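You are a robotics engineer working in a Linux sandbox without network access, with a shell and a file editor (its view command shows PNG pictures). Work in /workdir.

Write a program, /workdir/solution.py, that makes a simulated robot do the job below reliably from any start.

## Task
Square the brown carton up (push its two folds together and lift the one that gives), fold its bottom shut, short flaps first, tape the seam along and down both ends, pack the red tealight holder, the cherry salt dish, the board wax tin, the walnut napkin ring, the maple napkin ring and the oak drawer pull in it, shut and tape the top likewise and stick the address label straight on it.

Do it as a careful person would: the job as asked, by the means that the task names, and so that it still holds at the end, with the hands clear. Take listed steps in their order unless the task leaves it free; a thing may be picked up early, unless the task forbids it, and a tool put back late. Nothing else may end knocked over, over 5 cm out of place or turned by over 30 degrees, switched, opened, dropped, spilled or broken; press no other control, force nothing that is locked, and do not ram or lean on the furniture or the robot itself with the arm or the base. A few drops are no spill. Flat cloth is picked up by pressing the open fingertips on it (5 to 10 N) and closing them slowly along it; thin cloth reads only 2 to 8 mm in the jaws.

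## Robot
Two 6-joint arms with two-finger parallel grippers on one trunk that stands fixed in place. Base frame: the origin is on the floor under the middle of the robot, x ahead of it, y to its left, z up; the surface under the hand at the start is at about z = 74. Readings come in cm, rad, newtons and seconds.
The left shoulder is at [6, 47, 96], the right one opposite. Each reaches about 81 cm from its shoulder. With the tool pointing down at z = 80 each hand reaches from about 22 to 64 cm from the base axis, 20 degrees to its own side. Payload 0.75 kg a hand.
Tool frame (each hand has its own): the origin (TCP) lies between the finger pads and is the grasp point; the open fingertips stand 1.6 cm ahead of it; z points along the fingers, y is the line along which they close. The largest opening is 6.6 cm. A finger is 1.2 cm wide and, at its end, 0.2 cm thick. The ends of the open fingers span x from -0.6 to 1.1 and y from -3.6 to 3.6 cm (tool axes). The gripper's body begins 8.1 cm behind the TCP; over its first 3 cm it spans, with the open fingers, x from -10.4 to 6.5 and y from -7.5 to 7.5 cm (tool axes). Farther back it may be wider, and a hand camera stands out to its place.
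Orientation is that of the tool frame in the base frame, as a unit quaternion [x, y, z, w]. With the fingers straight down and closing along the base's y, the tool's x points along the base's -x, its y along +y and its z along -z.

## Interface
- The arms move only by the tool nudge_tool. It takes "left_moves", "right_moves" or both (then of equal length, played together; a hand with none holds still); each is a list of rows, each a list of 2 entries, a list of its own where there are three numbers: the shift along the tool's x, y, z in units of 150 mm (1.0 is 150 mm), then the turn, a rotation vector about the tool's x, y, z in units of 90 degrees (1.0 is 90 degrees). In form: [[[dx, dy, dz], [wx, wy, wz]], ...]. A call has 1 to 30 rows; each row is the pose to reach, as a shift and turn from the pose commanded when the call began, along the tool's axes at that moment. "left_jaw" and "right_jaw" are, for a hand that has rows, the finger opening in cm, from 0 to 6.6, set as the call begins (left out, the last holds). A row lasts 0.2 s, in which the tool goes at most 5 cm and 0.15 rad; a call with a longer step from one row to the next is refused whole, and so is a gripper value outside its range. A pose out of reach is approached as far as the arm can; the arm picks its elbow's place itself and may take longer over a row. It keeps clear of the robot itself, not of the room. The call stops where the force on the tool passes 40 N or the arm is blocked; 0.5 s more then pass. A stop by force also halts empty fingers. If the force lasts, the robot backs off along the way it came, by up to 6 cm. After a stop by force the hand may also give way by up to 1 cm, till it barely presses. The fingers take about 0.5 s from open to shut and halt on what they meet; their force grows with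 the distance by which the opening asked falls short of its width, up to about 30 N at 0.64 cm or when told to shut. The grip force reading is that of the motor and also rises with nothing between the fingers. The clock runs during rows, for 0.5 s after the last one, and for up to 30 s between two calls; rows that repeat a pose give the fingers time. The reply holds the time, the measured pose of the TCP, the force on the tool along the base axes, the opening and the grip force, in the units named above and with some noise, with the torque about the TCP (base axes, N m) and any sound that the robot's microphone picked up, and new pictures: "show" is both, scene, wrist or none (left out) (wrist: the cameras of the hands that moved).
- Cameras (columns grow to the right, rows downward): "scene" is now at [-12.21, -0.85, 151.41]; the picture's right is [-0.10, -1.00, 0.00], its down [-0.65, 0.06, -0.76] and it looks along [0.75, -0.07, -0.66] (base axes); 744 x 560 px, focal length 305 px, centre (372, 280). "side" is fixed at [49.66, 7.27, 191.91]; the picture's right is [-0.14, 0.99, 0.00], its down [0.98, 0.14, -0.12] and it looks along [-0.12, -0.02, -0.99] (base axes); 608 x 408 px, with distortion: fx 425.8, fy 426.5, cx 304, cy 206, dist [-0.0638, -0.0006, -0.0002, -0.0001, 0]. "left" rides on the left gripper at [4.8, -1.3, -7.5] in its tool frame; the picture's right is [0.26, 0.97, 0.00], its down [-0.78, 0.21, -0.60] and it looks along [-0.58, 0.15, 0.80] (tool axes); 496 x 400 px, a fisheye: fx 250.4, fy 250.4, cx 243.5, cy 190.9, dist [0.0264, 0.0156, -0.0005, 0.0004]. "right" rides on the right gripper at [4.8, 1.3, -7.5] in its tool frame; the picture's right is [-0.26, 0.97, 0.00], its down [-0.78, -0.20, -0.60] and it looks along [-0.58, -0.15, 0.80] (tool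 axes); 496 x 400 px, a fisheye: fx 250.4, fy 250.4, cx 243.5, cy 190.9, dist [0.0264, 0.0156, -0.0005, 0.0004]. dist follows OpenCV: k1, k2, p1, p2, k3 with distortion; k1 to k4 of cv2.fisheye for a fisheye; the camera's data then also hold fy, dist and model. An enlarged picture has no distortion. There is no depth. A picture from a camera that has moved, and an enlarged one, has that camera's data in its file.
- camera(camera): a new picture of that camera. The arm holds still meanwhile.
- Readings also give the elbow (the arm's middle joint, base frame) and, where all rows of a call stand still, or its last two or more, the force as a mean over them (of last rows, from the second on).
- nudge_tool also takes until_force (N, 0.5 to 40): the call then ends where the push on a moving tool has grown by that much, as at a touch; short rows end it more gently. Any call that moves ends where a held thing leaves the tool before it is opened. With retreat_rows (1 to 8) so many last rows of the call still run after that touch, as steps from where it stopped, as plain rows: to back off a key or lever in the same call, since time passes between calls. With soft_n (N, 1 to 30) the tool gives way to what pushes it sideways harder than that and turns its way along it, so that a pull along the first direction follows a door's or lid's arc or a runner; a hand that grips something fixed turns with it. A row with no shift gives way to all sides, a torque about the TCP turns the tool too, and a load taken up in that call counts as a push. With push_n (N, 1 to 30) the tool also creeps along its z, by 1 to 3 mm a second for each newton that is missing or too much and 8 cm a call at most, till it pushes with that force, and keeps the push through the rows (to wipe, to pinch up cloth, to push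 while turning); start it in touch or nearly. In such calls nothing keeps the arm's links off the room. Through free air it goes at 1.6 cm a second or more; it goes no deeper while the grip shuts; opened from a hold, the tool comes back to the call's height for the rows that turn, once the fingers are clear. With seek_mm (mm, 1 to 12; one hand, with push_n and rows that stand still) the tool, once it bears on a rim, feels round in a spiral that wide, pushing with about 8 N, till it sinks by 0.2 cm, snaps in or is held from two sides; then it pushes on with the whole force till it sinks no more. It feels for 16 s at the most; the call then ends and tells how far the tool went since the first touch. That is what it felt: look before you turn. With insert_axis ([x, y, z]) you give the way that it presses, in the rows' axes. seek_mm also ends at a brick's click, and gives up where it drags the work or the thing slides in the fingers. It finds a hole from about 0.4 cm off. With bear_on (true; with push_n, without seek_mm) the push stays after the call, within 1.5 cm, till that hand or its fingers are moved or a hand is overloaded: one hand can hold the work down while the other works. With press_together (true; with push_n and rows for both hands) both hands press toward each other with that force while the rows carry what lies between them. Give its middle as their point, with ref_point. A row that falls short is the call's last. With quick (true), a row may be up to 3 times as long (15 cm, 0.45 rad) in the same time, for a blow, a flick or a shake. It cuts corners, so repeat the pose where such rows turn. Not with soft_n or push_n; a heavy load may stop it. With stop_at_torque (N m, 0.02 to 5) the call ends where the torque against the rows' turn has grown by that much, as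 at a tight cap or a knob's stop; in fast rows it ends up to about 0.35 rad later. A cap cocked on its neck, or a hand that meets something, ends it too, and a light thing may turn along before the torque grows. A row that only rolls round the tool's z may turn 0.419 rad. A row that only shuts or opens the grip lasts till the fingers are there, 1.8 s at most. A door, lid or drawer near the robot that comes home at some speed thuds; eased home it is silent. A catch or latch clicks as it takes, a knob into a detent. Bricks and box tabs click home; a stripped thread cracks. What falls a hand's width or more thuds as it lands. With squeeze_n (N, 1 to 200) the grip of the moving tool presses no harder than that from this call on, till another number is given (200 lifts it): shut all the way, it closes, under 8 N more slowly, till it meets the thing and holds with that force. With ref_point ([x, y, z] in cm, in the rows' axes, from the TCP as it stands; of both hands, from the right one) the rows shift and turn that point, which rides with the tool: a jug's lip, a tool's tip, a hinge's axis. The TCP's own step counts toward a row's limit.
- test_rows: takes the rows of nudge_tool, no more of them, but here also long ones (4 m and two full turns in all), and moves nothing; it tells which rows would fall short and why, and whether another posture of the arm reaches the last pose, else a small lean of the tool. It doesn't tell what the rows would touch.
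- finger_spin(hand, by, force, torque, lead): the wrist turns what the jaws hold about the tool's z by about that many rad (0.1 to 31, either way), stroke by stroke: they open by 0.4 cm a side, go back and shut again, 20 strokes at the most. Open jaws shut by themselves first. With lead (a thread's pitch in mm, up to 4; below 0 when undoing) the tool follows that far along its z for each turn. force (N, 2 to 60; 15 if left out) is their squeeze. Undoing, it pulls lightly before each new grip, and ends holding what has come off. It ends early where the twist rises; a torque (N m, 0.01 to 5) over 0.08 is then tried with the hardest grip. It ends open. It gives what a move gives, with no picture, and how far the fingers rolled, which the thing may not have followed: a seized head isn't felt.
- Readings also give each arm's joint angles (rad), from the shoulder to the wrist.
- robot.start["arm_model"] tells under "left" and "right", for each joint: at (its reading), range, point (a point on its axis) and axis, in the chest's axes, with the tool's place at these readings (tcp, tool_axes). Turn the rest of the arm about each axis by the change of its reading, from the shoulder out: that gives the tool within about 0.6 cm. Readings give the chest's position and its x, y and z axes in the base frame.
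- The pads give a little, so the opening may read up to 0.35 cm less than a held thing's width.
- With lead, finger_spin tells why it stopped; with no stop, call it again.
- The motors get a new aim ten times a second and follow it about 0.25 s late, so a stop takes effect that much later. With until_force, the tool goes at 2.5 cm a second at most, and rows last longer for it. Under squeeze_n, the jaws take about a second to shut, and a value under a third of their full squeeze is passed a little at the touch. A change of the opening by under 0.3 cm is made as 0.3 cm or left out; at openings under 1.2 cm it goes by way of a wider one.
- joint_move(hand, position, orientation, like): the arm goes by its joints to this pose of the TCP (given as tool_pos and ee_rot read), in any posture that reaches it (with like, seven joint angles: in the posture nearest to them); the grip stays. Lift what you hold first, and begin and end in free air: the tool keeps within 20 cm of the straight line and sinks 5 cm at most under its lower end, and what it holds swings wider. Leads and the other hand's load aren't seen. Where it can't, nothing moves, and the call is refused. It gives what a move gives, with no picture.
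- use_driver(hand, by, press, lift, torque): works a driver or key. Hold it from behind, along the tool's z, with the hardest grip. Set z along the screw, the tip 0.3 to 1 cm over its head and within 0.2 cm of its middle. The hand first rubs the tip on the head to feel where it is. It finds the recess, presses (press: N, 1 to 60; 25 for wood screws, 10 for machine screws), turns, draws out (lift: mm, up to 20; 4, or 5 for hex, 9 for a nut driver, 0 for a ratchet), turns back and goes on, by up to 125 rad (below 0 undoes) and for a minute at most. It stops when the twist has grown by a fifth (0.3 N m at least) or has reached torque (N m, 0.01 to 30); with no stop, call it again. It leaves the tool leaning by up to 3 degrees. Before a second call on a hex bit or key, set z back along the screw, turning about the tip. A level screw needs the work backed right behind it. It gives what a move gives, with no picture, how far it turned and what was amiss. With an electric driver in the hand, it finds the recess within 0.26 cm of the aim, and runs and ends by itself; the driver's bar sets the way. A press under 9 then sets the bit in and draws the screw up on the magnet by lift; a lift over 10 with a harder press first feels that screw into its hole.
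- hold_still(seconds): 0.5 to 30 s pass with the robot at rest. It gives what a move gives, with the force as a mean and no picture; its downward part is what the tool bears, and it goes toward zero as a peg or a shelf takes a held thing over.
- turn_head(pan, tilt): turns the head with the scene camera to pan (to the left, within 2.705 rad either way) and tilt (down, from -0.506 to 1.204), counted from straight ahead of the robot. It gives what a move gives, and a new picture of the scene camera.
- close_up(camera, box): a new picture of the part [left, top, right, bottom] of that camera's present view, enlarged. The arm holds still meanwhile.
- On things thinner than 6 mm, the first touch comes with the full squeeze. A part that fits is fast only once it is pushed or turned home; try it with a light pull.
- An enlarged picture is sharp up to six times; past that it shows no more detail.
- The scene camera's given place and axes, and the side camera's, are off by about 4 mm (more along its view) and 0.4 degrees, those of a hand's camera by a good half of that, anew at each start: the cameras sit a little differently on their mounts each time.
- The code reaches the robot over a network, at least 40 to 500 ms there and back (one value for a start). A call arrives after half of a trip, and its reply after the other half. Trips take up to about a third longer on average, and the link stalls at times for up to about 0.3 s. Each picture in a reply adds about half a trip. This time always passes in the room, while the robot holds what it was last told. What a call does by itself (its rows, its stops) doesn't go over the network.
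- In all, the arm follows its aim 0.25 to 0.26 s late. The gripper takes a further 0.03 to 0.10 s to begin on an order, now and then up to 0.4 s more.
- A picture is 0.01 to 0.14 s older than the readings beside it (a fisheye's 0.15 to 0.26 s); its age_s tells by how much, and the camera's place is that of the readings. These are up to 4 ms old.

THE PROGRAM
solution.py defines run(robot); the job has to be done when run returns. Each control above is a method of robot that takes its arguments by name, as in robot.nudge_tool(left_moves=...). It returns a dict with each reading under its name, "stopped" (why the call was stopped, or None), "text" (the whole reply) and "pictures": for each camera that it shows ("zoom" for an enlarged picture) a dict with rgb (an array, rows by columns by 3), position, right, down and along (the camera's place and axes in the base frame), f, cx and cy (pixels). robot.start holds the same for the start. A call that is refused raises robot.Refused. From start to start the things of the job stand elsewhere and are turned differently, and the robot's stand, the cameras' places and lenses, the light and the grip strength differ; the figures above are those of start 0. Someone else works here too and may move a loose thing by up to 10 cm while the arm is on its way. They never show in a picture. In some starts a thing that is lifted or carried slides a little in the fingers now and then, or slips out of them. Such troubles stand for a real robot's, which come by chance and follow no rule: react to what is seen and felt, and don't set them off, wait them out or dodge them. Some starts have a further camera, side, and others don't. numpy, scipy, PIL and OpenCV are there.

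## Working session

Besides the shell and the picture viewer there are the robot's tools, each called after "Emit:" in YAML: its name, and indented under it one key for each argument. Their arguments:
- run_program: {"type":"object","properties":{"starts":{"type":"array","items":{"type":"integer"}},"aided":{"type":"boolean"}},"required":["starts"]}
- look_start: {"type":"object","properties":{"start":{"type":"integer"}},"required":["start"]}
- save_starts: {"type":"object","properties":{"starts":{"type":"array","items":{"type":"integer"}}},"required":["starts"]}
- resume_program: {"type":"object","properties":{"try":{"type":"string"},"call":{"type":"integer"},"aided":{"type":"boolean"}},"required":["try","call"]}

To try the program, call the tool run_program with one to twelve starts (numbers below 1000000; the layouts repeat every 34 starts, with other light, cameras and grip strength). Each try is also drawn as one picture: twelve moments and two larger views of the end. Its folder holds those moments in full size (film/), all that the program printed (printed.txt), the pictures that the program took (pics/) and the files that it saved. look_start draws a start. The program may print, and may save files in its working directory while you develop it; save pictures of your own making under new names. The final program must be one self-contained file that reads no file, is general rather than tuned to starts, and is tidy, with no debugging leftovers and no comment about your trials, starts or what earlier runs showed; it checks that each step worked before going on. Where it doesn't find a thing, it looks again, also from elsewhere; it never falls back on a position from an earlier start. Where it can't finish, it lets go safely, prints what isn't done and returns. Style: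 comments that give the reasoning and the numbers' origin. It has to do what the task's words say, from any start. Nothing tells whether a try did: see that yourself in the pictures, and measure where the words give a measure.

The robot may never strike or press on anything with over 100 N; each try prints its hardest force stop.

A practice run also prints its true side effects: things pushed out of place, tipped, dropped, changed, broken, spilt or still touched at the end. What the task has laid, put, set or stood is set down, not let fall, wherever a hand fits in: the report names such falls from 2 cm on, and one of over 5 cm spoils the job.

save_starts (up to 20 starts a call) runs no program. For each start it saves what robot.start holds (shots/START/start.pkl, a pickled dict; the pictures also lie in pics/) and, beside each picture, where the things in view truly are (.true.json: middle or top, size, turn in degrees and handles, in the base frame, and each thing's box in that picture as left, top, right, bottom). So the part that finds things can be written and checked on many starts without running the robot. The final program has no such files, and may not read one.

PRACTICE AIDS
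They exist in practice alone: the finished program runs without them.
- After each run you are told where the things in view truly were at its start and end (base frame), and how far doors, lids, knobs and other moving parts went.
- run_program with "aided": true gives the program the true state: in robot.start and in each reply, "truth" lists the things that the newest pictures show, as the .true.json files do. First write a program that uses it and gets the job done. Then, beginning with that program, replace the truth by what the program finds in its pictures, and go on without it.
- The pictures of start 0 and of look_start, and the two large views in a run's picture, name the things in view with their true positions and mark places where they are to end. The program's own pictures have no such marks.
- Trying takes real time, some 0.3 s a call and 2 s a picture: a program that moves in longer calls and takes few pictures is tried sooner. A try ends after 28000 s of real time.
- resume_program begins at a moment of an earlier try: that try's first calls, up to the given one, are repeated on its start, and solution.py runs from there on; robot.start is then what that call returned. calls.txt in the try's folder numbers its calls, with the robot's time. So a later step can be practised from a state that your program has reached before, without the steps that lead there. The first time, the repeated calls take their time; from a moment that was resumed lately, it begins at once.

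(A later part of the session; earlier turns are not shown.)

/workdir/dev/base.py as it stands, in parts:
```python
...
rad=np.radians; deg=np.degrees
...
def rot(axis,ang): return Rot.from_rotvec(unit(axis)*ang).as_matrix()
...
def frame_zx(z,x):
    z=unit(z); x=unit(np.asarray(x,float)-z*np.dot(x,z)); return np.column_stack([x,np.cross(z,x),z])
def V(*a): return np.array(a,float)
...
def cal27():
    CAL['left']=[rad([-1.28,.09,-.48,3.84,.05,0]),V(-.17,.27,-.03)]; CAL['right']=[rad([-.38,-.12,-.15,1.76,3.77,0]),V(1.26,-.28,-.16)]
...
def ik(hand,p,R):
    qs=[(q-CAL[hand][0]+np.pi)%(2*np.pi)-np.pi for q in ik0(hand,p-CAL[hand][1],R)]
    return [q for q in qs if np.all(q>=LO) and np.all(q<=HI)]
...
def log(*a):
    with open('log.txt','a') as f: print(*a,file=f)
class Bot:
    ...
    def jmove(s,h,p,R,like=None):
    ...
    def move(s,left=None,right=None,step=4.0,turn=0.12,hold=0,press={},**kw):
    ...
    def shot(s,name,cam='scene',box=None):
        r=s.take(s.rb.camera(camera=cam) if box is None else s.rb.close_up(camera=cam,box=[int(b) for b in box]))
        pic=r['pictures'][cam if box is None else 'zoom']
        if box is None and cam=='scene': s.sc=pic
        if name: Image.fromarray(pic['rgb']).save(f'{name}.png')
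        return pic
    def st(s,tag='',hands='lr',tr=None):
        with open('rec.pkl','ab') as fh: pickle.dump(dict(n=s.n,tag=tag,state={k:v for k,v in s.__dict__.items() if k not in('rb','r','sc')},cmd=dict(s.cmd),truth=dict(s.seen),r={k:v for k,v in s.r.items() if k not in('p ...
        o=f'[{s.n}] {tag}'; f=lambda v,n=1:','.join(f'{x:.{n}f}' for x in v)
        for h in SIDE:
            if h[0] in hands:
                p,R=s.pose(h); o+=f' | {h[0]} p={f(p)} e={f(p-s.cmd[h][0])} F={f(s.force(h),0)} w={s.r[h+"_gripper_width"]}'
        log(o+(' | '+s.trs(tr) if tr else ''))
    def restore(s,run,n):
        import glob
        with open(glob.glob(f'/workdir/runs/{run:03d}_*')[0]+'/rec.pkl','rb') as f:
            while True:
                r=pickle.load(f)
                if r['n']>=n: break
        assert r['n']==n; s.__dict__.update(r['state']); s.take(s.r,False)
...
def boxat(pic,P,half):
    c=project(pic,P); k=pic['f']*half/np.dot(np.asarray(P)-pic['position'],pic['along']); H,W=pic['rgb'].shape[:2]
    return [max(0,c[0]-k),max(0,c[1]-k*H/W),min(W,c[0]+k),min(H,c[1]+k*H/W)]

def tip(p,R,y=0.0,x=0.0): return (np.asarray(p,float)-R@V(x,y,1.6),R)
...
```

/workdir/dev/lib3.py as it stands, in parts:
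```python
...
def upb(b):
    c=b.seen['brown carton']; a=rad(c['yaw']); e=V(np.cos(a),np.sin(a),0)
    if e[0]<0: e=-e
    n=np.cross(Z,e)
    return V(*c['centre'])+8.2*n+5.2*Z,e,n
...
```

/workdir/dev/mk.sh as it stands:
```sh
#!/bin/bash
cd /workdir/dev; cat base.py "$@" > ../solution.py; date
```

Emit:
resume_program:
  try: "052_start27"
  call: 93
  aided: true

```text
start 27: the program ran to its end; ended at 321 s after 46 calls; force stops 0; side effects: none; picture: runs/054_start27/film.png
truly, at the start (base frame, cm): brown carton middle [37.0, 18.4, 74.2], turned -89.0 degrees; red tealight holder middle [51.9, 47.2, 76.9], turned -100.0 degrees; brown carton inside top [32.6, 18.3, 82.3], turned -89.0 degrees; cherry salt dish middle [33.2, 41.6, 76.7], turned -100.0 degrees; board wax tin middle [50.4, 38.6, 76.3], turned -100.0 degrees; walnut napkin ring middle [34.8, 50.3, 76.7], turned -100.0 degrees; maple napkin ring middle [41.8, 40.1, 76.7], turned -100.0 degrees; oak drawer pull middle [43.4, 48.7, 76.9], turned -100.0 degrees; address label middle [49.7, -41.0, 81.5], turned -90.0 degrees; brown carton back bottom flap middle [28.3, 2.2, 75.1], turned to 0.0 degrees (shut 90.0, open 0.0); brown carton back wall middle [37.4, 2.4, 75.1], turned to 178.0 degrees (shut 90.0, open 0.0); brown carton back top flap middle [46.5, 2.6, 75.1], turned to 0.0 degrees (shut 90.0, open 0.0); brown carton front bottom flap middle [27.9, 18.2, 74.2], turned to 0.0 degrees (shut 90.0, open 0.0); brown carton left bottom flap middle [28.2, 21.2, 74.8], turned to 0.0 degrees (shut 90.0, open 0.0); brown carton left wall middle [37.0, 21.4, 74.8], turned to 2.0 degrees (shut 90.0, open 0.0); brown carton front top flap middle [46.2, 18.6, 74.2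], turned to 0.0 degrees (shut 90.0, open 0.0)
truly, at the end (base frame, cm): brown carton middle [35.5, -10.2, 87.1], turned -22.0 degrees; red tealight holder middle [51.9, 47.2, 76.9], turned -100.0 degrees; brown carton inside top [38.6, -2.6, 91.6], turned -22.0 degrees; cherry salt dish middle [33.2, 41.6, 76.7], turned -100.0 degrees; board wax tin middle [50.4, 38.6, 76.3], turned -100.0 degrees; walnut napkin ring middle [34.8, 50.3, 76.7], turned -100.0 degrees; maple napkin ring middle [41.8, 40.1, 76.7], turned -100.0 degrees; oak drawer pull middle [43.4, 48.7, 76.9], turned -100.0 degrees; address label middle [49.7, -41.0, 81.5], turned -90.0 degrees; brown carton right wall middle [49.0, -6.8, 87.1], turned to 90.1 degrees (shut 90.0, open 0.0); brown carton right bottom flap middle [45.2, -5.3, 91.8], turned to 90.0 degrees (shut 90.0, open 0.0); brown carton front bottom flap middle [37.1, -6.4, 92.2], turned to 90.2 degrees (shut 90.0, open 0.0); brown carton right top flap middle [49.0, -6.8, 78.4], turned to -0.0 degrees (shut 90.0, open 0.0); brown carton back bottom flap middle [40.1, 1.2, 92.2], turned to 90.3 degrees (shut 90.0, open 0.0); brown carton back wall middle [41.7, 5.0, 87.1], turned to 89.9 degrees (shut 90.0, open 0.0); red tape gun middle [45.4, -26.9, 76.9], turned 2.0 degrees
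truly, parts that move: brown carton back bottom flap turns from 90 (shut) to 0 (open) degrees: 0 at the start, 0 to 90.3 on the way, 90.3 at the end; brown carton back wall turns from 90 (shut) to 0 (open) degrees: 178 at the start, 89.6 to 178 on the way, 89.9 at the end; brown carton back top flap turns from 90 (shut) to 0 (open) degrees: 0 at the start, 0 to 0 on the way, 0 at the end; brown carton front bottom flap turns from 90 (shut) to 0 (open) degrees: 0 at the start, 0 to 90.3 on the way, 90.2 at the end; brown carton left bottom flap turns from 90 (shut) to 0 (open) degrees: 0 at the start, 0 to 90 on the way, 90 at the end; brown carton left wall turns from 90 (shut) to 0 (open) degrees: 2 at the start, 2 to 90.4 on the way, 90.1 at the end; brown carton front top flap turns from 90 (shut) to 0 (open) degrees: 0 at the start, 0 to 2.1 on the way, 1.9 at the end; brown carton right bottom flap turns from 90 (shut) to 0 (open) degrees: 89.8 at the start, 89.8 to 90 on the way, 90 at the end
```

```bash
cd /workdir; dev/L 200 | sed 's/| C \[/[/; s/ tilt 90//'; rm -f /tmp/m.png; python3 dev/util.py 2 520 'g*.png'
```

```text
runs/054_start27
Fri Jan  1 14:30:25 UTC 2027
   TCP in gun frame [-20.33  -3.3    0.62] slant 34 yaw -2 w 2.17 M [0.01, 0.1, 0.15]
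[21] (7.5, -6, 105) y5  (12.7,-0.6,-7.2) p95 w2.32 yaw5 lean2 e=[ 1.31 -1.51 -0.01]
[22] (7.5, -3.5, 105) y5  (12.6,-0.8,-4.9) p95 w2.32 yaw5 lean1 e=[ 1.22 -1.46 -0.16]
[23] (13.8, -6, 88) y0  (13.9,0.5,-6.5) p88 w2.17 yaw1 lean1 e=[ 0.02  0.07 -0.25]
[24] (7.5, -6, 105) y-5  (12.8,0.1,-7.3) p95 w2.28 yaw-5 lean2 e=[ 1.48 -1.5   0.21]
[25] (7.5, -3.5, 105) y-5  (12.6,-0.5,-5.1) p96 w2.3 yaw-5 lean1 e=[ 1.4  -1.65 -0.18]
[26] (13.8, -6, 88) y0  (13.9,0.5,-6.6) p88 w2.17 yaw0 lean1 e=[ 0.03  0.07 -0.19]
[27] (7.5, -6, 113) y0  (12.6,-0.1,-8.0) p103 w2.3 yaw1 lean3 e=[ 1.48 -1.64  0.15]
[28] (7.5, -3.5, 113) y0  (12.5,-0.5,-5.8) p103 w2.31 yaw1 lean2 e=[ 1.44 -1.79 -0.15]
[29] (13.8, -6, 88) y0  (13.9,0.9,-7.0) p88 w2.17 yaw0 lean3 e=[-0.04  0.08 -0.28]
[30] (7.5, -6, 113) y5  (12.8,0.4,-8.2) p102 w2.32 yaw6 lean5 e=[ 1.38 -1.5   0.23]
[31] (7.5, -3.5, 113) y5  (12.7,-0.1,-6.1) p102 w2.32 yaw6 lean4 e=[ 1.27 -1.62 -0.13]
[32] (13.8, -6, 88) y0  (13.6,1.1,-7.1) p89 w2.17 yaw0 lean4 e=[-0.01 -0.03 -0.23]
[33] (6, -6, 118) y5  (12.7,0.5,-9.4) p103 w2.44 yaw6 lean6 e=[ 1.63 -1.81  0.25]
[34] (6, -3.5, 118) y5  (12.8,-0.0,-7.4) p102 w2.44 yaw7 lean5 e=[ 1.51 -1.97 -0.14]
[35] (13.8, -6, 88) y0  (13.7,1.6,-7.5) p88 w2.17 yaw0 lean5 e=[ 0.    0.02 -0.29]
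[36] (6, 0.3, 118) y5 r (12.6,0.6,-3.6) p102 w2.46 yaw7 lean6 e=[ 1.46 -1.66  0.05]
[37] (8.5, 1.6, 102) y2.5  (12.6,1.5,-0.8) p92 w2.39 yaw4 lean6 e=[ 0.51 -0.53  0.  ]
[38] (6.5, 1.2, 90) y0  (12.6,1.0,-0.8) p79 w2.37 yaw0 lean6 e=[ 1.46 -1.39 -0.37]
[39] (4, 0.4, 78) y0 rr (12.3,1.2,0.4) p64 w2.38 yaw-2 lean6 e=[ 2.26 -1.82  0.34]
[40] (2, 0, 70) y0 r (7.0,2.3,1.4) p58 w2.39 yaw-3 lean6 e=[ 0.19 -0.33  1.33]
[44] (-5, 0, 60) y0 rr (-0.1,1.8,1.4) p48 w2.39 yaw-4 lean4 e=[ 0.27 -0.24  0.53]
[45] (-11, 0, 45) y0 r (-7.7,2.6,1.4) p37 w2.28 yaw-5 lean5 e=[0.17 0.03 0.55]
[46] (-12.5, 0, 38) y0  (-9.8,2.6,1.4) p33 w2.24 yaw-5 lean5 e=[0.24 0.11 0.79]
[47] (-13.5, 0, 34) y0  (-10.8,2.6,1.4) p29 w2.21 yaw-6 lean4 e=[0.28 0.14 0.74]
[48] (-13, -0.8, 32) y0  (-10.5,2.5,1.4) p26 w2.21 yaw-7 lean3 e=[-0.26  0.08  1.03]
[49] (-10.3, -0.8, 30) y0  (-8.1,2.6,1.3) p25 w2.21 yaw-7 lean4 e=[-0.14  0.14  1.22]
[50] (-10.3, -3, 30) y0  (-6.9,3.3,1.4) p18 w2.27 yaw-9 lean3 e=[-0.11  0.3   1.34]
[51] (-10.3, -5.5, 30) y0  (-6.0,3.2,1.4) p12 w2.41 yaw-9 lean1 e=[-0.27  0.43  1.62]
[52] (-14, -5.5, 32) y0 r (-8.4,2.1,1.5) p13 w2.53 yaw-6 lean1 e=[0.51 0.06 1.25]
[53] (-16, 6, 70) y0 r (-16.4,0.8,4.0) p73 w2.18 yaw-1 lean4 e=[ 0.09 -0.11 -0.04]
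[55] away rigid -16.8,3.0 roller -17.1,-20.7,1.1 p 73 lean 5 | l p=42.0,3.5,94.0 e=0.2,-0.4,1.5 F=0,-1,12 w=0.0 | r p=11.4,-14.7,115.6 e=0.2,-0.1,0.0 F=-1,2,-3 w=2.18 [35.5, -10.2, 87.1] yaw -22 t
[61] gun back | r p=37.2,-28.6,104.4 e=-0.2,-0.0,0.0 F=1,0,-2 w=4.96
[64] look | l p=36.2,22.0,106.1 e=0.2,0.0,0.1 F=-0,1,-1 w=0.0 | r p=53.1,-11.6,94.4 e=-0.1,0.2,0.1 F=1,1,2 w=4.96
2
```

View /tmp/m.png

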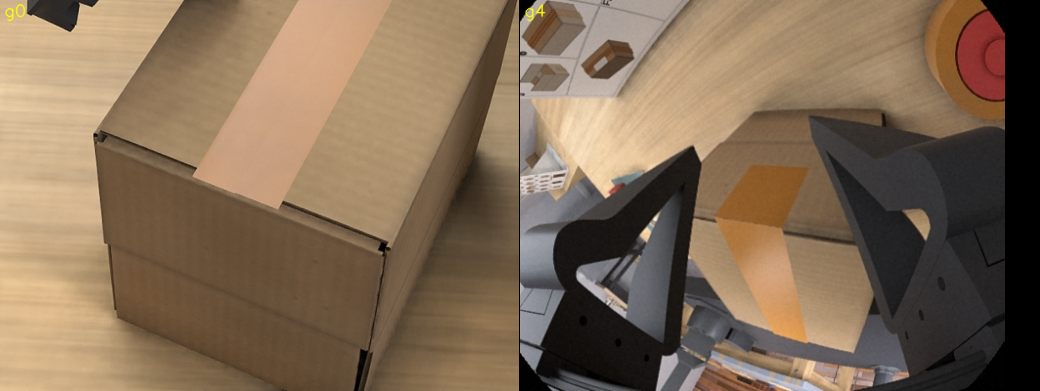

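```bash
cd /workdir/dev
grep -h "lB\|rB" ../runs/03[5-9]_start27/log.txt | sed 's/| l p.*| C/| C/' | cut -c1-130 | grep -i "held\|free\|done\|back\|(1.2\|(2.5\|(6.3, -0" | head -30
cat > e18.py <<'EOF'
def side_tool(u,tilt,roll,e):
    """pointing along horizontal u, tipped down by tilt; roll 0 = block up"""
    z=u*np.cos(rad(tilt))-Z*np.sin(rad(tilt)); return frame_zx(z,-Z)@rot(Z,rad(roll))
def run(robot):
    cal27(); b=Bot(robot); b.restore(54,64); b.heard=[]; b.quiet=False
    b.move(right=(b.cmd['right'][0]+14*Z,None))
    b.shot(None); c,e,n=upb(b); bx=boxat(b.sc,c,30)
    m=c-6.8*Z; log(m,e)
    def hands(m,psi,tl,tr,roll,gap):
        e=V(np.cos(rad(psi)),np.sin(rad(psi)),0); n=np.cross(Z,e)
        return tip(m+n*(8.4+gap),side_tool(-n,tl,roll,e)),tip(m-n*(8.4+gap),side_tool(n,tr,0,e))
    def both(*P,**kw):
        H=[hands(*p) for p in P]; b.move(left=[h[0] for h in H],right=[h[1] for h in H],**kw); b.st(str(P[-1][1:]),tr='bw')
    psi=deg(np.arctan2(e[1],e[0]))
    for r in (180,90,0,-90): log(r,[deg(q) for q in ik('left',*hands(m+10*Z,psi,0,20,r,0)[0])])
    S=ROLL
    L,R=hands(m+14*Z,psi,35,30,S,5)
    b.jmove('left',*L); b.jmove('right',*R)
    both((m,psi,35,30,S,3),left_jaw=6.6,right_jaw=0)
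    both((m,psi,35,30,S,-1.2),step=1); b.shot('g0','scene',bx)
    m2=V(36,0,95); p2=-25
    both((m+3*Z,psi,35,30,S,-1.2),step=1)
    both((m2,p2,0,20,S,-1.5),step=1,turn=0.06); b.shot('g1','scene',bx)
    both((m2,p2,0,20,S/2,-1.5),turn=0.1); b.shot('g2','scene',bx)
    both((m2,p2,0,20,0,-1.5),turn=0.1); b.shot('g3','scene',bx)
    m3=V(36,0,80.8); p3=-30
    both((m3+3*Z,p3,33,33,0,-1.2),step=1,turn=0.06)
    both((m3-0.3*Z,p3,33,33,0,-1.2),step=0.5); b.shot('g4','scene',bx)
    both((m3,p3,33,33,0,4),step=1)
    both((m3+18*Z,p3,33,33,0,9))
    b.shot('g5','scene',bx); b.st('end',tr='all')
ROLL=180
EOF
./mk.sh lib2.py lib3.py e18.py; python3 mock.py 54 64; head -6 /tmp/mock/log.txt
```

```text
[9]    back | C [34.6, -11.1, 87.1] yaw -23 tilt 90 bB=-1 bw=93 fB=-1 lB=46 rB=34
[12]    back | C [34.9, -11.1, 87.1] yaw -23 tilt 90 bB=-2 bw=92 fB=-2 lB=76 rB=76
[15]    back | C [35.0, -11.2, 87.1] yaw -23 tilt 90 bB=-2 bw=92 fB=-2 lB=78 rB=79
[15] back | C [35.6, -6.3, 87.1] yaw -35 tilt 89 bB=3 bw=91 fB=2 lB=72 rB=78
[16] free | C [35.3, -6.5, 87.1] yaw -36 tilt 90 bB=1 bw=91 fB=1 lB=72 rB=78
[3] held | C [35.1, -11.1, 87.2] yaw -22 tilt 90 bw=92 fB=-2 lB=124 rB=143
[4]   free after 5 | C [34.5, -10.9, 87.1] yaw -24 tilt 90 bB=-2 bw=91 fB=-2 lB=92 rB=105
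[6] held | C [34.6, -11.1, 87.1] yaw -23 tilt 90 bw=92 fB=-1 lB=124 rB=148
[7]   free after 25 | C [34.3, -11.0, 87.1] yaw -25 tilt 90 bB=-1 bw=91 fB=-1 lB=93 rB=105
[11] held | C [34.6, -10.8, 87.1] yaw -24 tilt 90 bw=91 fB=-1 lB=122 rB=153
[12]   free | C [33.9, -10.9, 87.1] yaw -26 tilt 90 bB=-2 bw=92 fB=-1 lB=94 rB=106
[12] (2.5, -3.2, 2, 2) | C [34.7, -9.9, 87.1] yaw -21 tilt 90 bw=90 fB=0 lB=132 rB=149
[13] (1.2, -3.6, 0, 0) | C [35.2, -9.9, 87.1] yaw -21 tilt 90 bw=92 lB=146 rB=150
[14] held | C [35.2, -9.9, 87.2] yaw -21 tilt 90 bw=92 lB=150 rB=150
[15] free | C [35.3, -10.3, 87.1] yaw -24 tilt 90 bB=-1 bw=92 fB=0 lB=95 rB=96
[19] short done | C [35.3, -10.3, 87.1] yaw -24 tilt 90 bB=-1 fB=0 lB=95 rB=96
[26] (6.3, -0.3) | C [36.1, -9.6, 87.1] yaw -22 tilt 90 bB=84 bw=92 fB=90 lB=94 rB=93
[28] back | C [35.6, -10.2, 87.1] yaw -22 tilt 90 bB=50 bw=90 fB=52 lB=88 rB=90
[29] free | C [35.6, -10.2, 87.1] yaw -22 tilt 90 bB=50 bw=90 fB=52 lB=88 rB=90
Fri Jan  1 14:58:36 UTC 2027
mock ABORT ,2 w=2.2 | C [35.5, -10.2, 87.1] yaw -22 tilt 90 bw=90
[73] (-25, 0, 20, 180, -1.5) | l p=39.7,7.7,95.7 e=0.1,0.0,0.7 F=-0,1,-1 w=6.6 | r p=32.4,-7.6,96.9 e=-0.1,0.0,1.4 F=1,1,2 w=2.2 | C [35.5, -10.2, 87.1] yaw -22 tilt 90 bw=90
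[75] (-25, 0, 20, 90.0, -1.5) | l p=39.7,7.7,95.7 e=0.1,0.0,0.7 F=-0,1,-1 w=6.6 | r p=32.4,-7.6,96.9 e=-0.1,0.0,1.4 F=1,1,2 w=2.2 | C [35.5, -10.2, 87.1] yaw -22 tilt 90 bw=90
  JUMP left row 6 of 16 [0.49 0.73 1.55 1.53 1.54 3.03] [ 0.49  0.73  1.55 -1.62 -1.55 -0.01]

[38.57 -2.6  85.5 ] [ 0.93 -0.37  0.  ]
180 [array([27.91, 43.84, 83.2 , 88.93, 86.24, 53.25]), array([  27.91,   43.84,   83.2 ,  -91.07,  -86.34, -126.75])]
90 [array([ 27.91,  43.84,  83.2 ,  88.93,  86.24, 143.25]), array([ 27.91,  43.84,  83.2 , -91.07, -86.34, -36.75])]
0 [array([  27.91,   43.84,   83.2 ,   88.93,   86.24, -126.75]), array([ 27.91,  43.84,  83.2 , -91.07, -86.34,  53.25])]
-90 [array([ 27.91,  43.84,  83.2 ,  88.93,  86.24, -36.75]), array([ 27.91,  43.84,  83.2 , -91.07, -86.34, 143.25])]
[69] (np.float64(-22.0), 35, 30, 180, 3) | l p=43.4,8.9,87.0 e=0.1,-0.3,0.6 F=-0,1,-1 w=6.6 | r p=34.1,-14.1,87.0 e=0.3,0.4,0.7 F=1,1,2 w=2.2 | C [35.5, -10.2, 87.1] yaw -22 tilt 90 bw=90
```

```bash
cd /workdir/dev; sed -i 's/^ROLL=180/ROLL=-180/; /for r in (180,90,0,-90)/d; s/psi=deg(np.arctan2(e\[1\],e\[0\]))/psi=float(deg(np.arctan2(e[1],e[0])))/' e18.py; ./mk.sh lib2.py lib3.py e18.py; python3 mock.py 54 64; tail -1 ../runs/054_start27/calls.txt
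```

```text
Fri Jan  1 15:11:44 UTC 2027
mock ABORT .2 | C [35.5, -10.2, 87.1] yaw -22 tilt 90 bw=90
[75] (-25, 0, 20, -90.0, -1.5) | l p=39.7,7.7,95.7 e=0.1,0.0,0.7 F=-0,1,-1 w=6.6 | r p=32.4,-7.6,96.9 e=-0.1,0.0,1.4 F=1,1,2 w=2.2 | C [35.5, -10.2, 87.1] yaw -22 tilt 90 bw=90
[77] (-25, 0, 20, 0, -1.5) | l p=39.7,7.7,95.7 e=0.1,0.0,0.7 F=-0,1,-1 w=6.6 | r p=32.4,-7.6,96.9 e=-0.1,0.0,1.4 F=1,1,2 w=2.2 | C [35.5, -10.2, 87.1] yaw -22 tilt 90 bw=90
  JUMP right row 8 of 11 [ 0.99  0.28  2.32  2.95  0.45 -3.05] [ 1.    0.3   2.32 -0.16 -0.58  0.08]

139 321.2 s camera
```

```bash
cd /workdir/dev; sed -i "s/b.jmove('right',\*R)/b.jmove('right',*R,like=V(1,0,2,0,-0.5,0))/" e18.py; ./mk.sh lib2.py lib3.py e18.py; python3 mock.py 54 64
```

```text
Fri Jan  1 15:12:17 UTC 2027
mock ABORT  w=2.2 | C [35.5, -10.2, 87.1] yaw -22 tilt 90 bw=90
[80] (-30, 33, 33, 0, -1.2) | l p=40.7,6.9,82.3 e=0.5,-0.5,0.9 F=-0,1,-1 w=6.6 | r p=32.0,-6.9,82.1 e=0.3,0.5,0.7 F=1,1,2 w=2.2 | C [35.5, -10.2, 87.1] yaw -22 tilt 90 bw=90
[82] (-30, 33, 33, 0, 4) | l p=43.3,11.7,82.8 e=0.4,-0.2,1.2 F=-0,1,-1 w=6.6 | r p=29.3,-11.6,82.9 e=0.2,0.3,1.2 F=1,1,2 w=2.2 | C [35.5, -10.2, 87.1] yaw -22 tilt 90 bw=90
  JUMP right row 4 of 5 [ 0.99 -0.26  2.54 -0.41 -0.2   0.34] [ 0.99 -0.39  2.5   0.86  0.   -0.93]
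```

Emit:
resume_program:
  try: "054_start27"
  call: 139
  aided: true

```text
start 27: the program ran to its end; ended at 349 s after 15 calls; force stops 1, the hardest at 51 N; side effects: carton back bottom is still touched; carton front bottom is still touched; picture: runs/055_start27/film.png
truly, at the start (base frame, cm): brown carton middle [37.0, 18.4, 74.2], turned -89.0 degrees; red tealight holder middle [51.9, 47.2, 76.9], turned -100.0 degrees; brown carton inside top [32.6, 18.3, 82.3], turned -89.0 degrees; cherry salt dish middle [33.2, 41.6, 76.7], turned -100.0 degrees; board wax tin middle [50.4, 38.6, 76.3], turned -100.0 degrees; walnut napkin ring middle [34.8, 50.3, 76.7], turned -100.0 degrees; maple napkin ring middle [41.8, 40.1, 76.7], turned -100.0 degrees; oak drawer pull middle [43.4, 48.7, 76.9], turned -100.0 degrees; address label middle [49.7, -41.0, 81.5], turned -90.0 degrees; brown carton back bottom flap middle [28.3, 2.2, 75.1], turned to 0.0 degrees (shut 90.0, open 0.0); brown carton back wall middle [37.4, 2.4, 75.1], turned to 178.0 degrees (shut 90.0, open 0.0); brown carton back top flap middle [46.5, 2.6, 75.1], turned to 0.0 degrees (shut 90.0, open 0.0); brown carton front bottom flap middle [27.9, 18.2, 74.2], turned to 0.0 degrees (shut 90.0, open 0.0); brown carton left bottom flap middle [28.2, 21.2, 74.8], turned to 0.0 degrees (shut 90.0, open 0.0); brown carton left wall middle [37.0, 21.4, 74.8], turned to 2.0 degrees (shut 90.0, open 0.0); brown carton front top flap middle [46.2, 18.6, 74.2], turned to 0.0 degrees (shut 90.0, open 0.0)
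truly, at the end (base frame, cm): brown carton middle [39.1, -11.9, 87.1], turned -32.0 degrees; red tealight holder middle [51.9, 47.2, 76.9], turned -100.0 degrees; brown carton inside top [43.4, -5.0, 91.6], turned -32.0 degrees; cherry salt dish middle [33.2, 41.6, 76.7], turned -100.0 degrees; board wax tin middle [50.4, 38.6, 76.3], turned -100.0 degrees; walnut napkin ring middle [34.8, 50.3, 76.7], turned -100.0 degrees; maple napkin ring middle [41.8, 40.1, 76.7], turned -100.0 degrees; oak drawer pull middle [43.4, 48.7, 76.9], turned -100.0 degrees; address label middle [49.7, -41.0, 81.5], turned -90.0 degrees; brown carton left bottom flap middle [37.3, -1.2, 91.8], turned to 90.0 degrees (shut 90.0, open 0.0); brown carton front bottom flap middle [41.2, -8.4, 92.2], turned to 90.2 degrees (shut 90.0, open 0.0); brown carton left wall middle [33.9, 1.0, 87.1], turned to 90.1 degrees (shut 90.0, open 0.0); brown carton back bottom flap middle [45.5, -1.4, 92.2], turned to 90.3 degrees (shut 90.0, open 0.0); brown carton back wall middle [47.7, 2.0, 87.1], turned to 89.9 degrees (shut 90.0, open 0.0); brown carton left top flap middle [33.8, 1.0, 78.4], turned to -1.2 degrees (shut 90.0, open 0.0); brown carton right bottom flap middle [49.4, -8.7, 91.8], turned to 90.0 degrees (shut 90.0, open 0.0)
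truly, parts that move: brown carton back bottom flap turns from 90 (shut) to 0 (open) degrees: 0 at the start, 0 to 90.3 on the way, 90.3 at the end; brown carton back wall turns from 90 (shut) to 0 (open) degrees: 178 at the start, 89.7 to 178 on the way, 89.9 at the end; brown carton back top flap turns from 90 (shut) to 0 (open) degrees: 0 at the start, 0 to 0.6 on the way, 0.6 at the end; brown carton front bottom flap turns from 90 (shut) to 0 (open) degrees: 0 at the start, 0 to 90.3 on the way, 90.2 at the end; brown carton left bottom flap turns from 90 (shut) to 0 (open) degrees: 0 at the start, 0 to 90 on the way, 90 at the end; brown carton left wall turns from 90 (shut) to 0 (open) degrees: 2 at the start, 2 to 90.3 on the way, 90.1 at the end; brown carton front top flap turns from 90 (shut) to 0 (open) degrees: 0 at the start, 0 to 1.9 on the way, 1.4 at the end; brown carton right bottom flap turns from 90 (shut) to 0 (open) degrees: 90 at the start, 90 to 90 on the way, 90 at the end
```

```bash
cd /workdir; dev/L 260; rm -f /tmp/m.png; python3 dev/util.py 3 520 'g*.png'
```

```text
runs/055_start27
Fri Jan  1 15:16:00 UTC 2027
[38.57 -2.6  85.5 ] [ 0.93 -0.37  0.  ]
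[69] (-22.0, 35, 30, -180, 3) | l p=43.3,9.1,86.6 e=0.0,-0.1,0.2 F=1,0,1 w=6.59 | r p=33.8,-14.4,86.5 e=-0.0,0.0,0.2 F=-2,-1,1 w=0.0 | C [35.5, -10.2, 87.1] yaw -22 tilt 90 bw=90
[70] (-22.0, 35, 30, -180, -1.2) | l p=43.6,7.0,86.5 e=1.8,1.7,0.0 F=-2,10,0 w=6.59 | r p=35.7,-11.5,85.8 e=0.4,-1.0,-0.5 F=-5,-10,1 w=0.0 | C [35.9, -9.9, 87.1] yaw -19 tilt 90 bw=90
[72] (-22.0, 35, 30, -180, -1.2) | l p=43.5,7.2,89.2 e=1.7,1.9,-0.2 F=3,7,-2 w=6.59 | r p=35.7,-11.3,88.7 e=0.3,-0.8,-0.6 F=-3,-8,-4 w=0.0 | C [35.9, -9.7, 87.1] yaw -20 tilt 90 bw=90
[73] (-25, 0, 20, -180, -1.5) | l p=39.6,7.7,95.2 e=0.0,-0.0,0.2 F=2,-1,1 w=6.59 | r p=32.5,-7.8,95.5 e=0.0,-0.1,-0.0 F=2,2,-1 w=0.0 | C [34.8, -7.0, 87.1] yaw -25 tilt 90 bw=90
[75] (-25, 0, 20, -90.0, -1.5) | l p=39.5,7.5,96.4 e=-0.1,-0.2,1.4 F=-3,2,11 w=6.37 | r p=32.4,-7.8,95.6 e=-0.0,-0.2,0.0 F=2,3,-2 w=0.0 | C [36.8, -9.5, 87.1] yaw -28 tilt 90 bw=90
[77] (-25, 0, 20, 0, -1.5) | l p=39.5,7.7,95.2 e=-0.1,0.0,0.2 F=0,-1,0 w=6.59 | r p=32.4,-7.8,95.6 e=-0.0,-0.1,0.1 F=2,1,-1 w=0.0 | C [39.1, -11.0, 87.1] yaw -32 tilt 90 bw=90
  stopped: row 10 (left hand): passed its limit at 51 N (the readings are from after the stop)
[79] STOP | l p=39.2,5.3,93.1 e=0.0,0.0,0.0 F=2,-1,3 w=6.59 | r p=33.2,-5.9,93.7 e=0.0,0.0,0.0 F=0,1,4 w=0.0
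4
```

View /tmp/m.png

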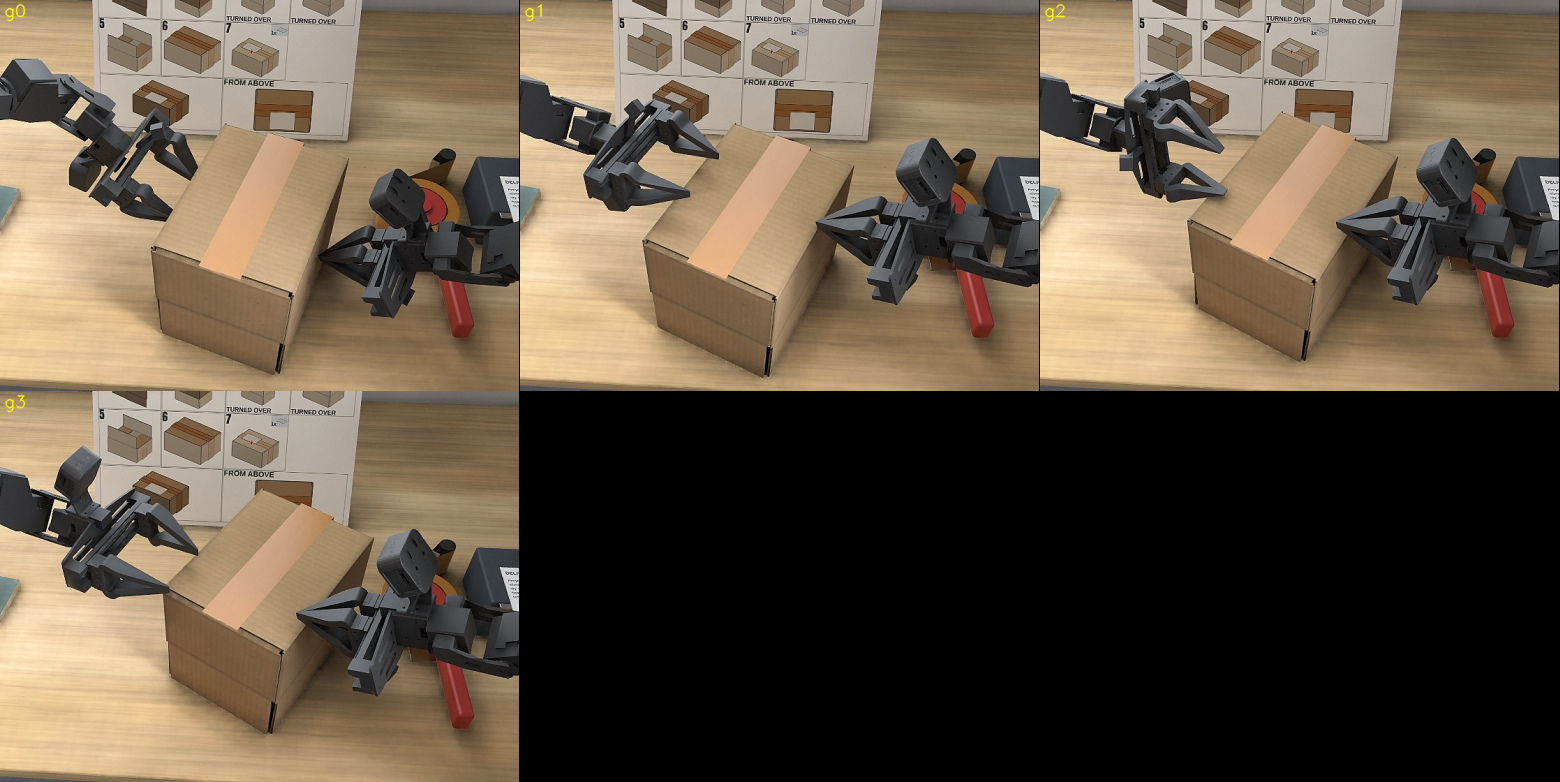

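```bash
cd /workdir/dev; cat > e18.py <<'EOF'
def side_tool(u,tilt,roll,e):
    """pointing along horizontal u, tipped down by tilt; roll 0 = block up"""
    z=u*np.cos(rad(tilt))-Z*np.sin(rad(tilt)); return frame_zx(z,-Z)@rot(Z,rad(roll))
def run(robot):
    cal27(); b=Bot(robot); b.restore(55,69); b.heard=[]; b.quiet=False
    def hands(m,psi,tl,tr,roll,gap):
        e=V(np.cos(rad(psi)),np.sin(rad(psi)),0); n=np.cross(Z,e)
        return tip(m+n*(8.4+gap),side_tool(-n,tl,roll,e)),tip(m-n*(8.4+gap),side_tool(n,tr,0,e))
    def both(*P,**kw):
        H=[hands(*p) for p in P]; b.move(left=[h[0] for h in H],right=[h[1] for h in H],**kw); b.st(str(P[-1][2:]),tr='bw bT fT')
    S=-180
    b.shot(None)
    for tl,tr,dz,g in [(35,30,-6.8,-1.2),(15,10,-4,-1.2),(15,10,-4,-2.5)]:
        c,e,n=upb(b); psi=float(deg(np.arctan2(e[1],e[0]))); m=c+dz*Z
        both((m,psi,tl,tr,S,2))
        both((m,psi,tl,tr,S,g),step=1)
        for z in (0.6,1.2,2): both((m+z*Z,psi,tl,tr,S,g),step=0.3)
        b.shot(f'g{tl}{g}','scene',boxat(b.sc,c-6*Z,20))
        both((m,psi,tl,tr,S,g),step=0.5)
        both((m,psi,tl,tr,S,2))
EOF
./mk.sh lib2.py lib3.py e18.py; python3 mock.py 55 69; grep -n "mass\|weight" ../shots/27/pics/*.true.json | head -3
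```

```text
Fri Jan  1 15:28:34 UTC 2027
mock ok
```

Emit:
resume_program:
  try: "055_start27"
  call: 144
  aided: true

```text
start 27: the program ran to its end; ended at 359 s after 25 calls; force stops 0; side effects: none; picture: runs/056_start27/film.png
truly, at the start (base frame, cm): brown carton middle [37.0, 18.4, 74.2], turned -89.0 degrees; red tealight holder middle [51.9, 47.2, 76.9], turned -100.0 degrees; brown carton inside top [32.6, 18.3, 82.3], turned -89.0 degrees; cherry salt dish middle [33.2, 41.6, 76.7], turned -100.0 degrees; board wax tin middle [50.4, 38.6, 76.3], turned -100.0 degrees; walnut napkin ring middle [34.8, 50.3, 76.7], turned -100.0 degrees; maple napkin ring middle [41.8, 40.1, 76.7], turned -100.0 degrees; oak drawer pull middle [43.4, 48.7, 76.9], turned -100.0 degrees; address label middle [49.7, -41.0, 81.5], turned -90.0 degrees; brown carton back bottom flap middle [28.3, 2.2, 75.1], turned to 0.0 degrees (shut 90.0, open 0.0); brown carton back wall middle [37.4, 2.4, 75.1], turned to 178.0 degrees (shut 90.0, open 0.0); brown carton back top flap middle [46.5, 2.6, 75.1], turned to 0.0 degrees (shut 90.0, open 0.0); brown carton front bottom flap middle [27.9, 18.2, 74.2], turned to 0.0 degrees (shut 90.0, open 0.0); brown carton left bottom flap middle [28.2, 21.2, 74.8], turned to 0.0 degrees (shut 90.0, open 0.0); brown carton left wall middle [37.0, 21.4, 74.8], turned to 2.0 degrees (shut 90.0, open 0.0); brown carton front top flap middle [46.2, 18.6, 74.2], turned to 0.0 degrees (shut 90.0, open 0.0)
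truly, at the end (base frame, cm): brown carton middle [37.4, -10.3, 87.1], turned -19.0 degrees; red tealight holder middle [51.9, 47.2, 76.9], turned -100.0 degrees; brown carton inside top [40.0, -2.6, 91.6], turned -19.0 degrees; cherry salt dish middle [33.2, 41.6, 76.7], turned -100.0 degrees; board wax tin middle [50.4, 38.6, 76.3], turned -100.0 degrees; walnut napkin ring middle [34.8, 50.3, 76.7], turned -100.0 degrees; maple napkin ring middle [41.8, 40.1, 76.7], turned -100.0 degrees; oak drawer pull middle [43.4, 48.7, 76.9], turned -100.0 degrees; address label middle [49.7, -41.0, 81.5], turned -90.0 degrees; brown carton back wall middle [42.6, 5.2, 87.1], turned to 89.9 degrees (shut 90.0, open 0.0); brown carton back bottom flap middle [41.3, 1.3, 92.2], turned to 90.2 degrees (shut 90.0, open 0.0); brown carton front bottom flap middle [38.7, -6.5, 92.2], turned to 90.2 degrees (shut 90.0, open 0.0); brown carton back top flap middle [42.6, 5.2, 78.0], turned to 0.7 degrees (shut 90.0, open 0.0); brown carton front top flap middle [37.4, -10.3, 78.0], turned to -0.1 degrees (shut 90.0, open 0.0); brown carton left bottom flap middle [33.3, -0.3, 91.8], turned to 90.0 degrees (shut 90.0, open 0.0); brown carton right bottom flap middle [46.8, -4.8, 91.8], turned to 90.0 degrees (shut 90.0, open 0.0)
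truly, parts that move: brown carton back bottom flap turns from 90 (shut) to 0 (open) degrees: 0 at the start, 0 to 90.3 on the way, 90.2 at the end; brown carton back wall turns from 90 (shut) to 0 (open) degrees: 178 at the start, 89.9 to 178 on the way, 89.9 at the end; brown carton back top flap turns from 90 (shut) to 0 (open) degrees: 0 at the start, 0 to 1.3 on the way, 0.7 at the end; brown carton front bottom flap turns from 90 (shut) to 0 (open) degrees: 0 at the start, 0 to 90.2 on the way, 90.2 at the end; brown carton left bottom flap turns from 90 (shut) to 0 (open) degrees: 0 at the start, 0 to 90 on the way, 90 at the end; brown carton left wall turns from 90 (shut) to 0 (open) degrees: 2 at the start, 2 to 90.1 on the way, 90.1 at the end; brown carton front top flap turns from 90 (shut) to 0 (open) degrees: 0 at the start, -1.3 to 1.9 on the way, -0.1 at the end; brown carton right wall turns from 90 (shut) to 0 (open) degrees: 90.1 at the start, 90.1 to 90.1 on the way, 90.1 at the end
```

```bash
cd /workdir; dev/L 260; rm -f /tmp/m.png; python3 dev/util.py 3 520 'g*.png'
```

```text
runs/056_start27
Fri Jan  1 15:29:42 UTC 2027
[71] (35, 30, -180, 2) | l p=43.0,8.1,86.6 e=0.1,-0.1,0.1 F=-3,2,0 w=6.59 | r p=34.1,-13.7,86.3 e=-0.1,-0.1,0.0 F=-2,-2,1 w=0.0 | C [35.5, -10.2, 87.1] yaw -22 tilt 90 bT=1 bw=90 fT=2
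[72] (35, 30, -180, -1.2) | l p=43.5,6.9,86.4 e=1.7,1.6,0.0 F=-0,9,1 w=6.59 | r p=35.7,-11.6,85.7 e=0.4,-1.0,-0.6 F=-5,-11,2 w=0.0 | C [35.9, -9.9, 87.1] yaw -20 tilt 90 bT=1 bw=90 fT=1
[73] (35, 30, -180, -1.2) | l p=43.6,7.1,86.8 e=1.8,1.8,-0.2 F=2,8,-2 w=6.59 | r p=35.7,-11.4,86.4 e=0.3,-0.8,-0.5 F=-3,-8,-3 w=0.0 | C [35.9, -9.7, 87.1] yaw -20 tilt 90 bT=1 bw=90 fT=0
[74] (35, 30, -180, -1.2) | l p=43.5,7.1,87.4 e=1.8,1.8,-0.2 F=2,7,-2 w=6.59 | r p=35.7,-11.4,87.0 e=0.4,-0.8,-0.5 F=-2,-8,-4 w=0.0 | C [35.9, -9.7, 87.1] yaw -20 tilt 90 bT=1 bw=90 fT=0
[75] (35, 30, -180, -1.2) | l p=43.5,7.1,88.2 e=1.8,1.8,-0.3 F=2,8,-3 w=6.59 | r p=35.7,-11.4,87.8 e=0.3,-0.8,-0.5 F=-3,-8,-3 w=0.0 | C [35.9, -9.7, 87.1] yaw -20 tilt 90 bT=1 bw=90 fT=0
[77] (35, 30, -180, -1.2) | l p=43.8,7.2,86.4 e=2.0,1.9,-0.0 F=4,6,2 w=6.59 | r p=35.6,-11.2,85.9 e=0.3,-0.7,-0.4 F=-2,-7,2 w=0.0 | C [35.9, -9.6, 87.1] yaw -20 tilt 90 bT=1 bw=90 fT=0
[78] (35, 30, -180, 2) | l p=43.0,8.2,86.5 e=0.0,-0.0,0.1 F=6,-3,-2 w=6.59 | r p=34.2,-13.5,86.6 e=0.1,0.0,0.3 F=3,1,-2 w=0.0 | C [35.7, -10.2, 87.1] yaw -21 tilt 90 bT=1 bw=90 fT=0
[79] (15, 10, -180, 2) | l p=43.0,8.6,88.9 e=0.0,-0.0,0.2 F=1,-0,1 w=6.59 | r p=34.4,-13.8,88.7 e=0.1,-0.0,0.1 F=1,1,1 w=0.0 | C [35.7, -10.2, 87.1] yaw -21 tilt 90 bT=1 bw=90 fT=0
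[80] (15, 10, -180, -1.2) | l p=43.4,7.2,89.0 e=1.7,1.6,0.2 F=-3,13,4 w=6.59 | r p=36.1,-11.6,88.6 e=0.6,-0.9,-0.0 F=-6,-12,5 w=0.0 | C [36.8, -10.1, 87.1] yaw -21 tilt 90 bT=1 bw=90 fT=-0
[81] (15, 10, -180, -1.2) | l p=43.4,7.2,89.2 e=1.6,1.6,-0.1 F=4,6,-3 w=6.59 | r p=36.0,-11.6,88.7 e=0.5,-0.8,-0.4 F=-0,-6,-6 w=0.0 | C [36.7, -10.0, 87.3] yaw -21 tilt 90 bT=1 bw=90 fT=-1
[82] (15, 10, -180, -1.2) | l p=43.3,7.2,89.9 e=1.6,1.6,0.0 F=5,5,-3 w=6.59 | r p=36.1,-11.6,89.4 e=0.6,-0.8,-0.4 F=0,-6,-5 w=0.0 | C [36.8, -10.0, 87.9] yaw -20 tilt 90 bT=1 bw=90 fT=-1
[83] (15, 10, -180, -1.2) | l p=43.3,7.3,90.6 e=1.5,1.6,-0.1 F=6,3,-3 w=6.59 | r p=36.2,-11.6,90.2 e=0.7,-0.8,-0.4 F=1,-4,-4 w=0.0 | C [36.9, -10.0, 88.7] yaw -20 tilt 90 bT=1 bw=90 fT=-1
[85] (15, 10, -180, -1.2) | l p=43.3,7.2,89.0 e=1.6,1.5,0.3 F=-5,12,4 w=6.59 | r p=36.3,-11.7,88.6 e=0.8,-1.0,-0.0 F=-4,-11,4 w=0.0 | C [36.9, -10.1, 87.1] yaw -20 tilt 90 bT=1 bw=90 fT=-1
[86] (15, 10, -180, 2) | l p=42.9,8.6,88.8 e=0.0,0.0,0.0 F=4,-3,-3 w=6.59 | r p=34.4,-13.7,88.9 e=0.0,0.0,0.4 F=1,2,-2 w=0.0 | C [36.7, -10.2, 87.1] yaw -20 tilt 90 bT=1 bw=90 fT=-1
[87] (15, 10, -180, 2) | l p=43.6,8.6,88.9 e=-0.0,-0.1,0.2 F=-5,2,1 w=6.59 | r p=35.3,-13.9,88.4 e=-0.1,-0.2,-0.2 F=-2,-1,2 w=0.0 | C [36.7, -10.2, 87.1] yaw -20 tilt 90 bT=1 bw=90 fT=-1
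[88] (15, 10, -180, -2.5) | l p=45.2,7.7,88.9 e=3.2,3.2,0.2 F=-2,21,6 w=6.59 | r p=38.6,-11.4,88.5 e=1.7,-1.8,-0.1 F=-8,-21,8 w=0.0 | C [39.3, -9.8, 87.1] yaw -19 tilt 90 bT=1 bw=90 fT=-1
[89] (15, 10, -180, -2.5) | l p=45.3,7.7,89.4 e=3.2,3.2,0.1 F=4,11,-2 w=6.59 | r p=38.6,-11.3,88.6 e=1.6,-1.8,-0.6 F=2,-11,-5 w=0.0 | C [39.3, -9.8, 87.2] yaw -19 tilt 89 bT=1 bw=90 fT=-1
[90] (15, 10, -180, -2.5) | l p=45.1,7.7,89.7 e=3.0,3.2,-0.2 F=6,11,-2 w=6.59 | r p=38.6,-11.4,89.2 e=1.7,-1.8,-0.6 F=1,-11,-5 w=0.0 | C [39.3, -9.8, 87.7] yaw -18 tilt 89 bT=1 bw=90 fT=-1
[91] (15, 10, -180, -2.5) | l p=45.0,7.7,90.5 e=3.0,3.2,-0.2 F=6,11,-2 w=6.59 | r p=38.6,-11.4,90.0 e=1.7,-1.9,-0.6 F=1,-11,-6 w=0.0 | C [39.3, -9.9, 88.5] yaw -18 tilt 90 bT=1 bw=90 fT=-1
[93] (15, 10, -180, -2.5) | l p=45.2,7.6,88.9 e=3.1,3.1,0.2 F=-3,20,6 w=6.59 | r p=38.7,-11.5,88.5 e=1.8,-2.0,-0.1 F=-7,-19,6 w=0.0 | C [39.4, -10.0, 87.1] yaw -18 tilt 90 bT=1 bw=90 fT=-0
[94] (15, 10, -180, 2) | l p=43.6,8.8,88.8 e=-0.0,0.1,0.0 F=5,-2,-3 w=6.59 | r p=35.4,-13.7,88.8 e=0.0,0.1,0.2 F=2,2,-3 w=0.0 | C [37.4, -10.3, 87.1] yaw -19 tilt 90 bT=1 bw=90 fT=-0
3
```

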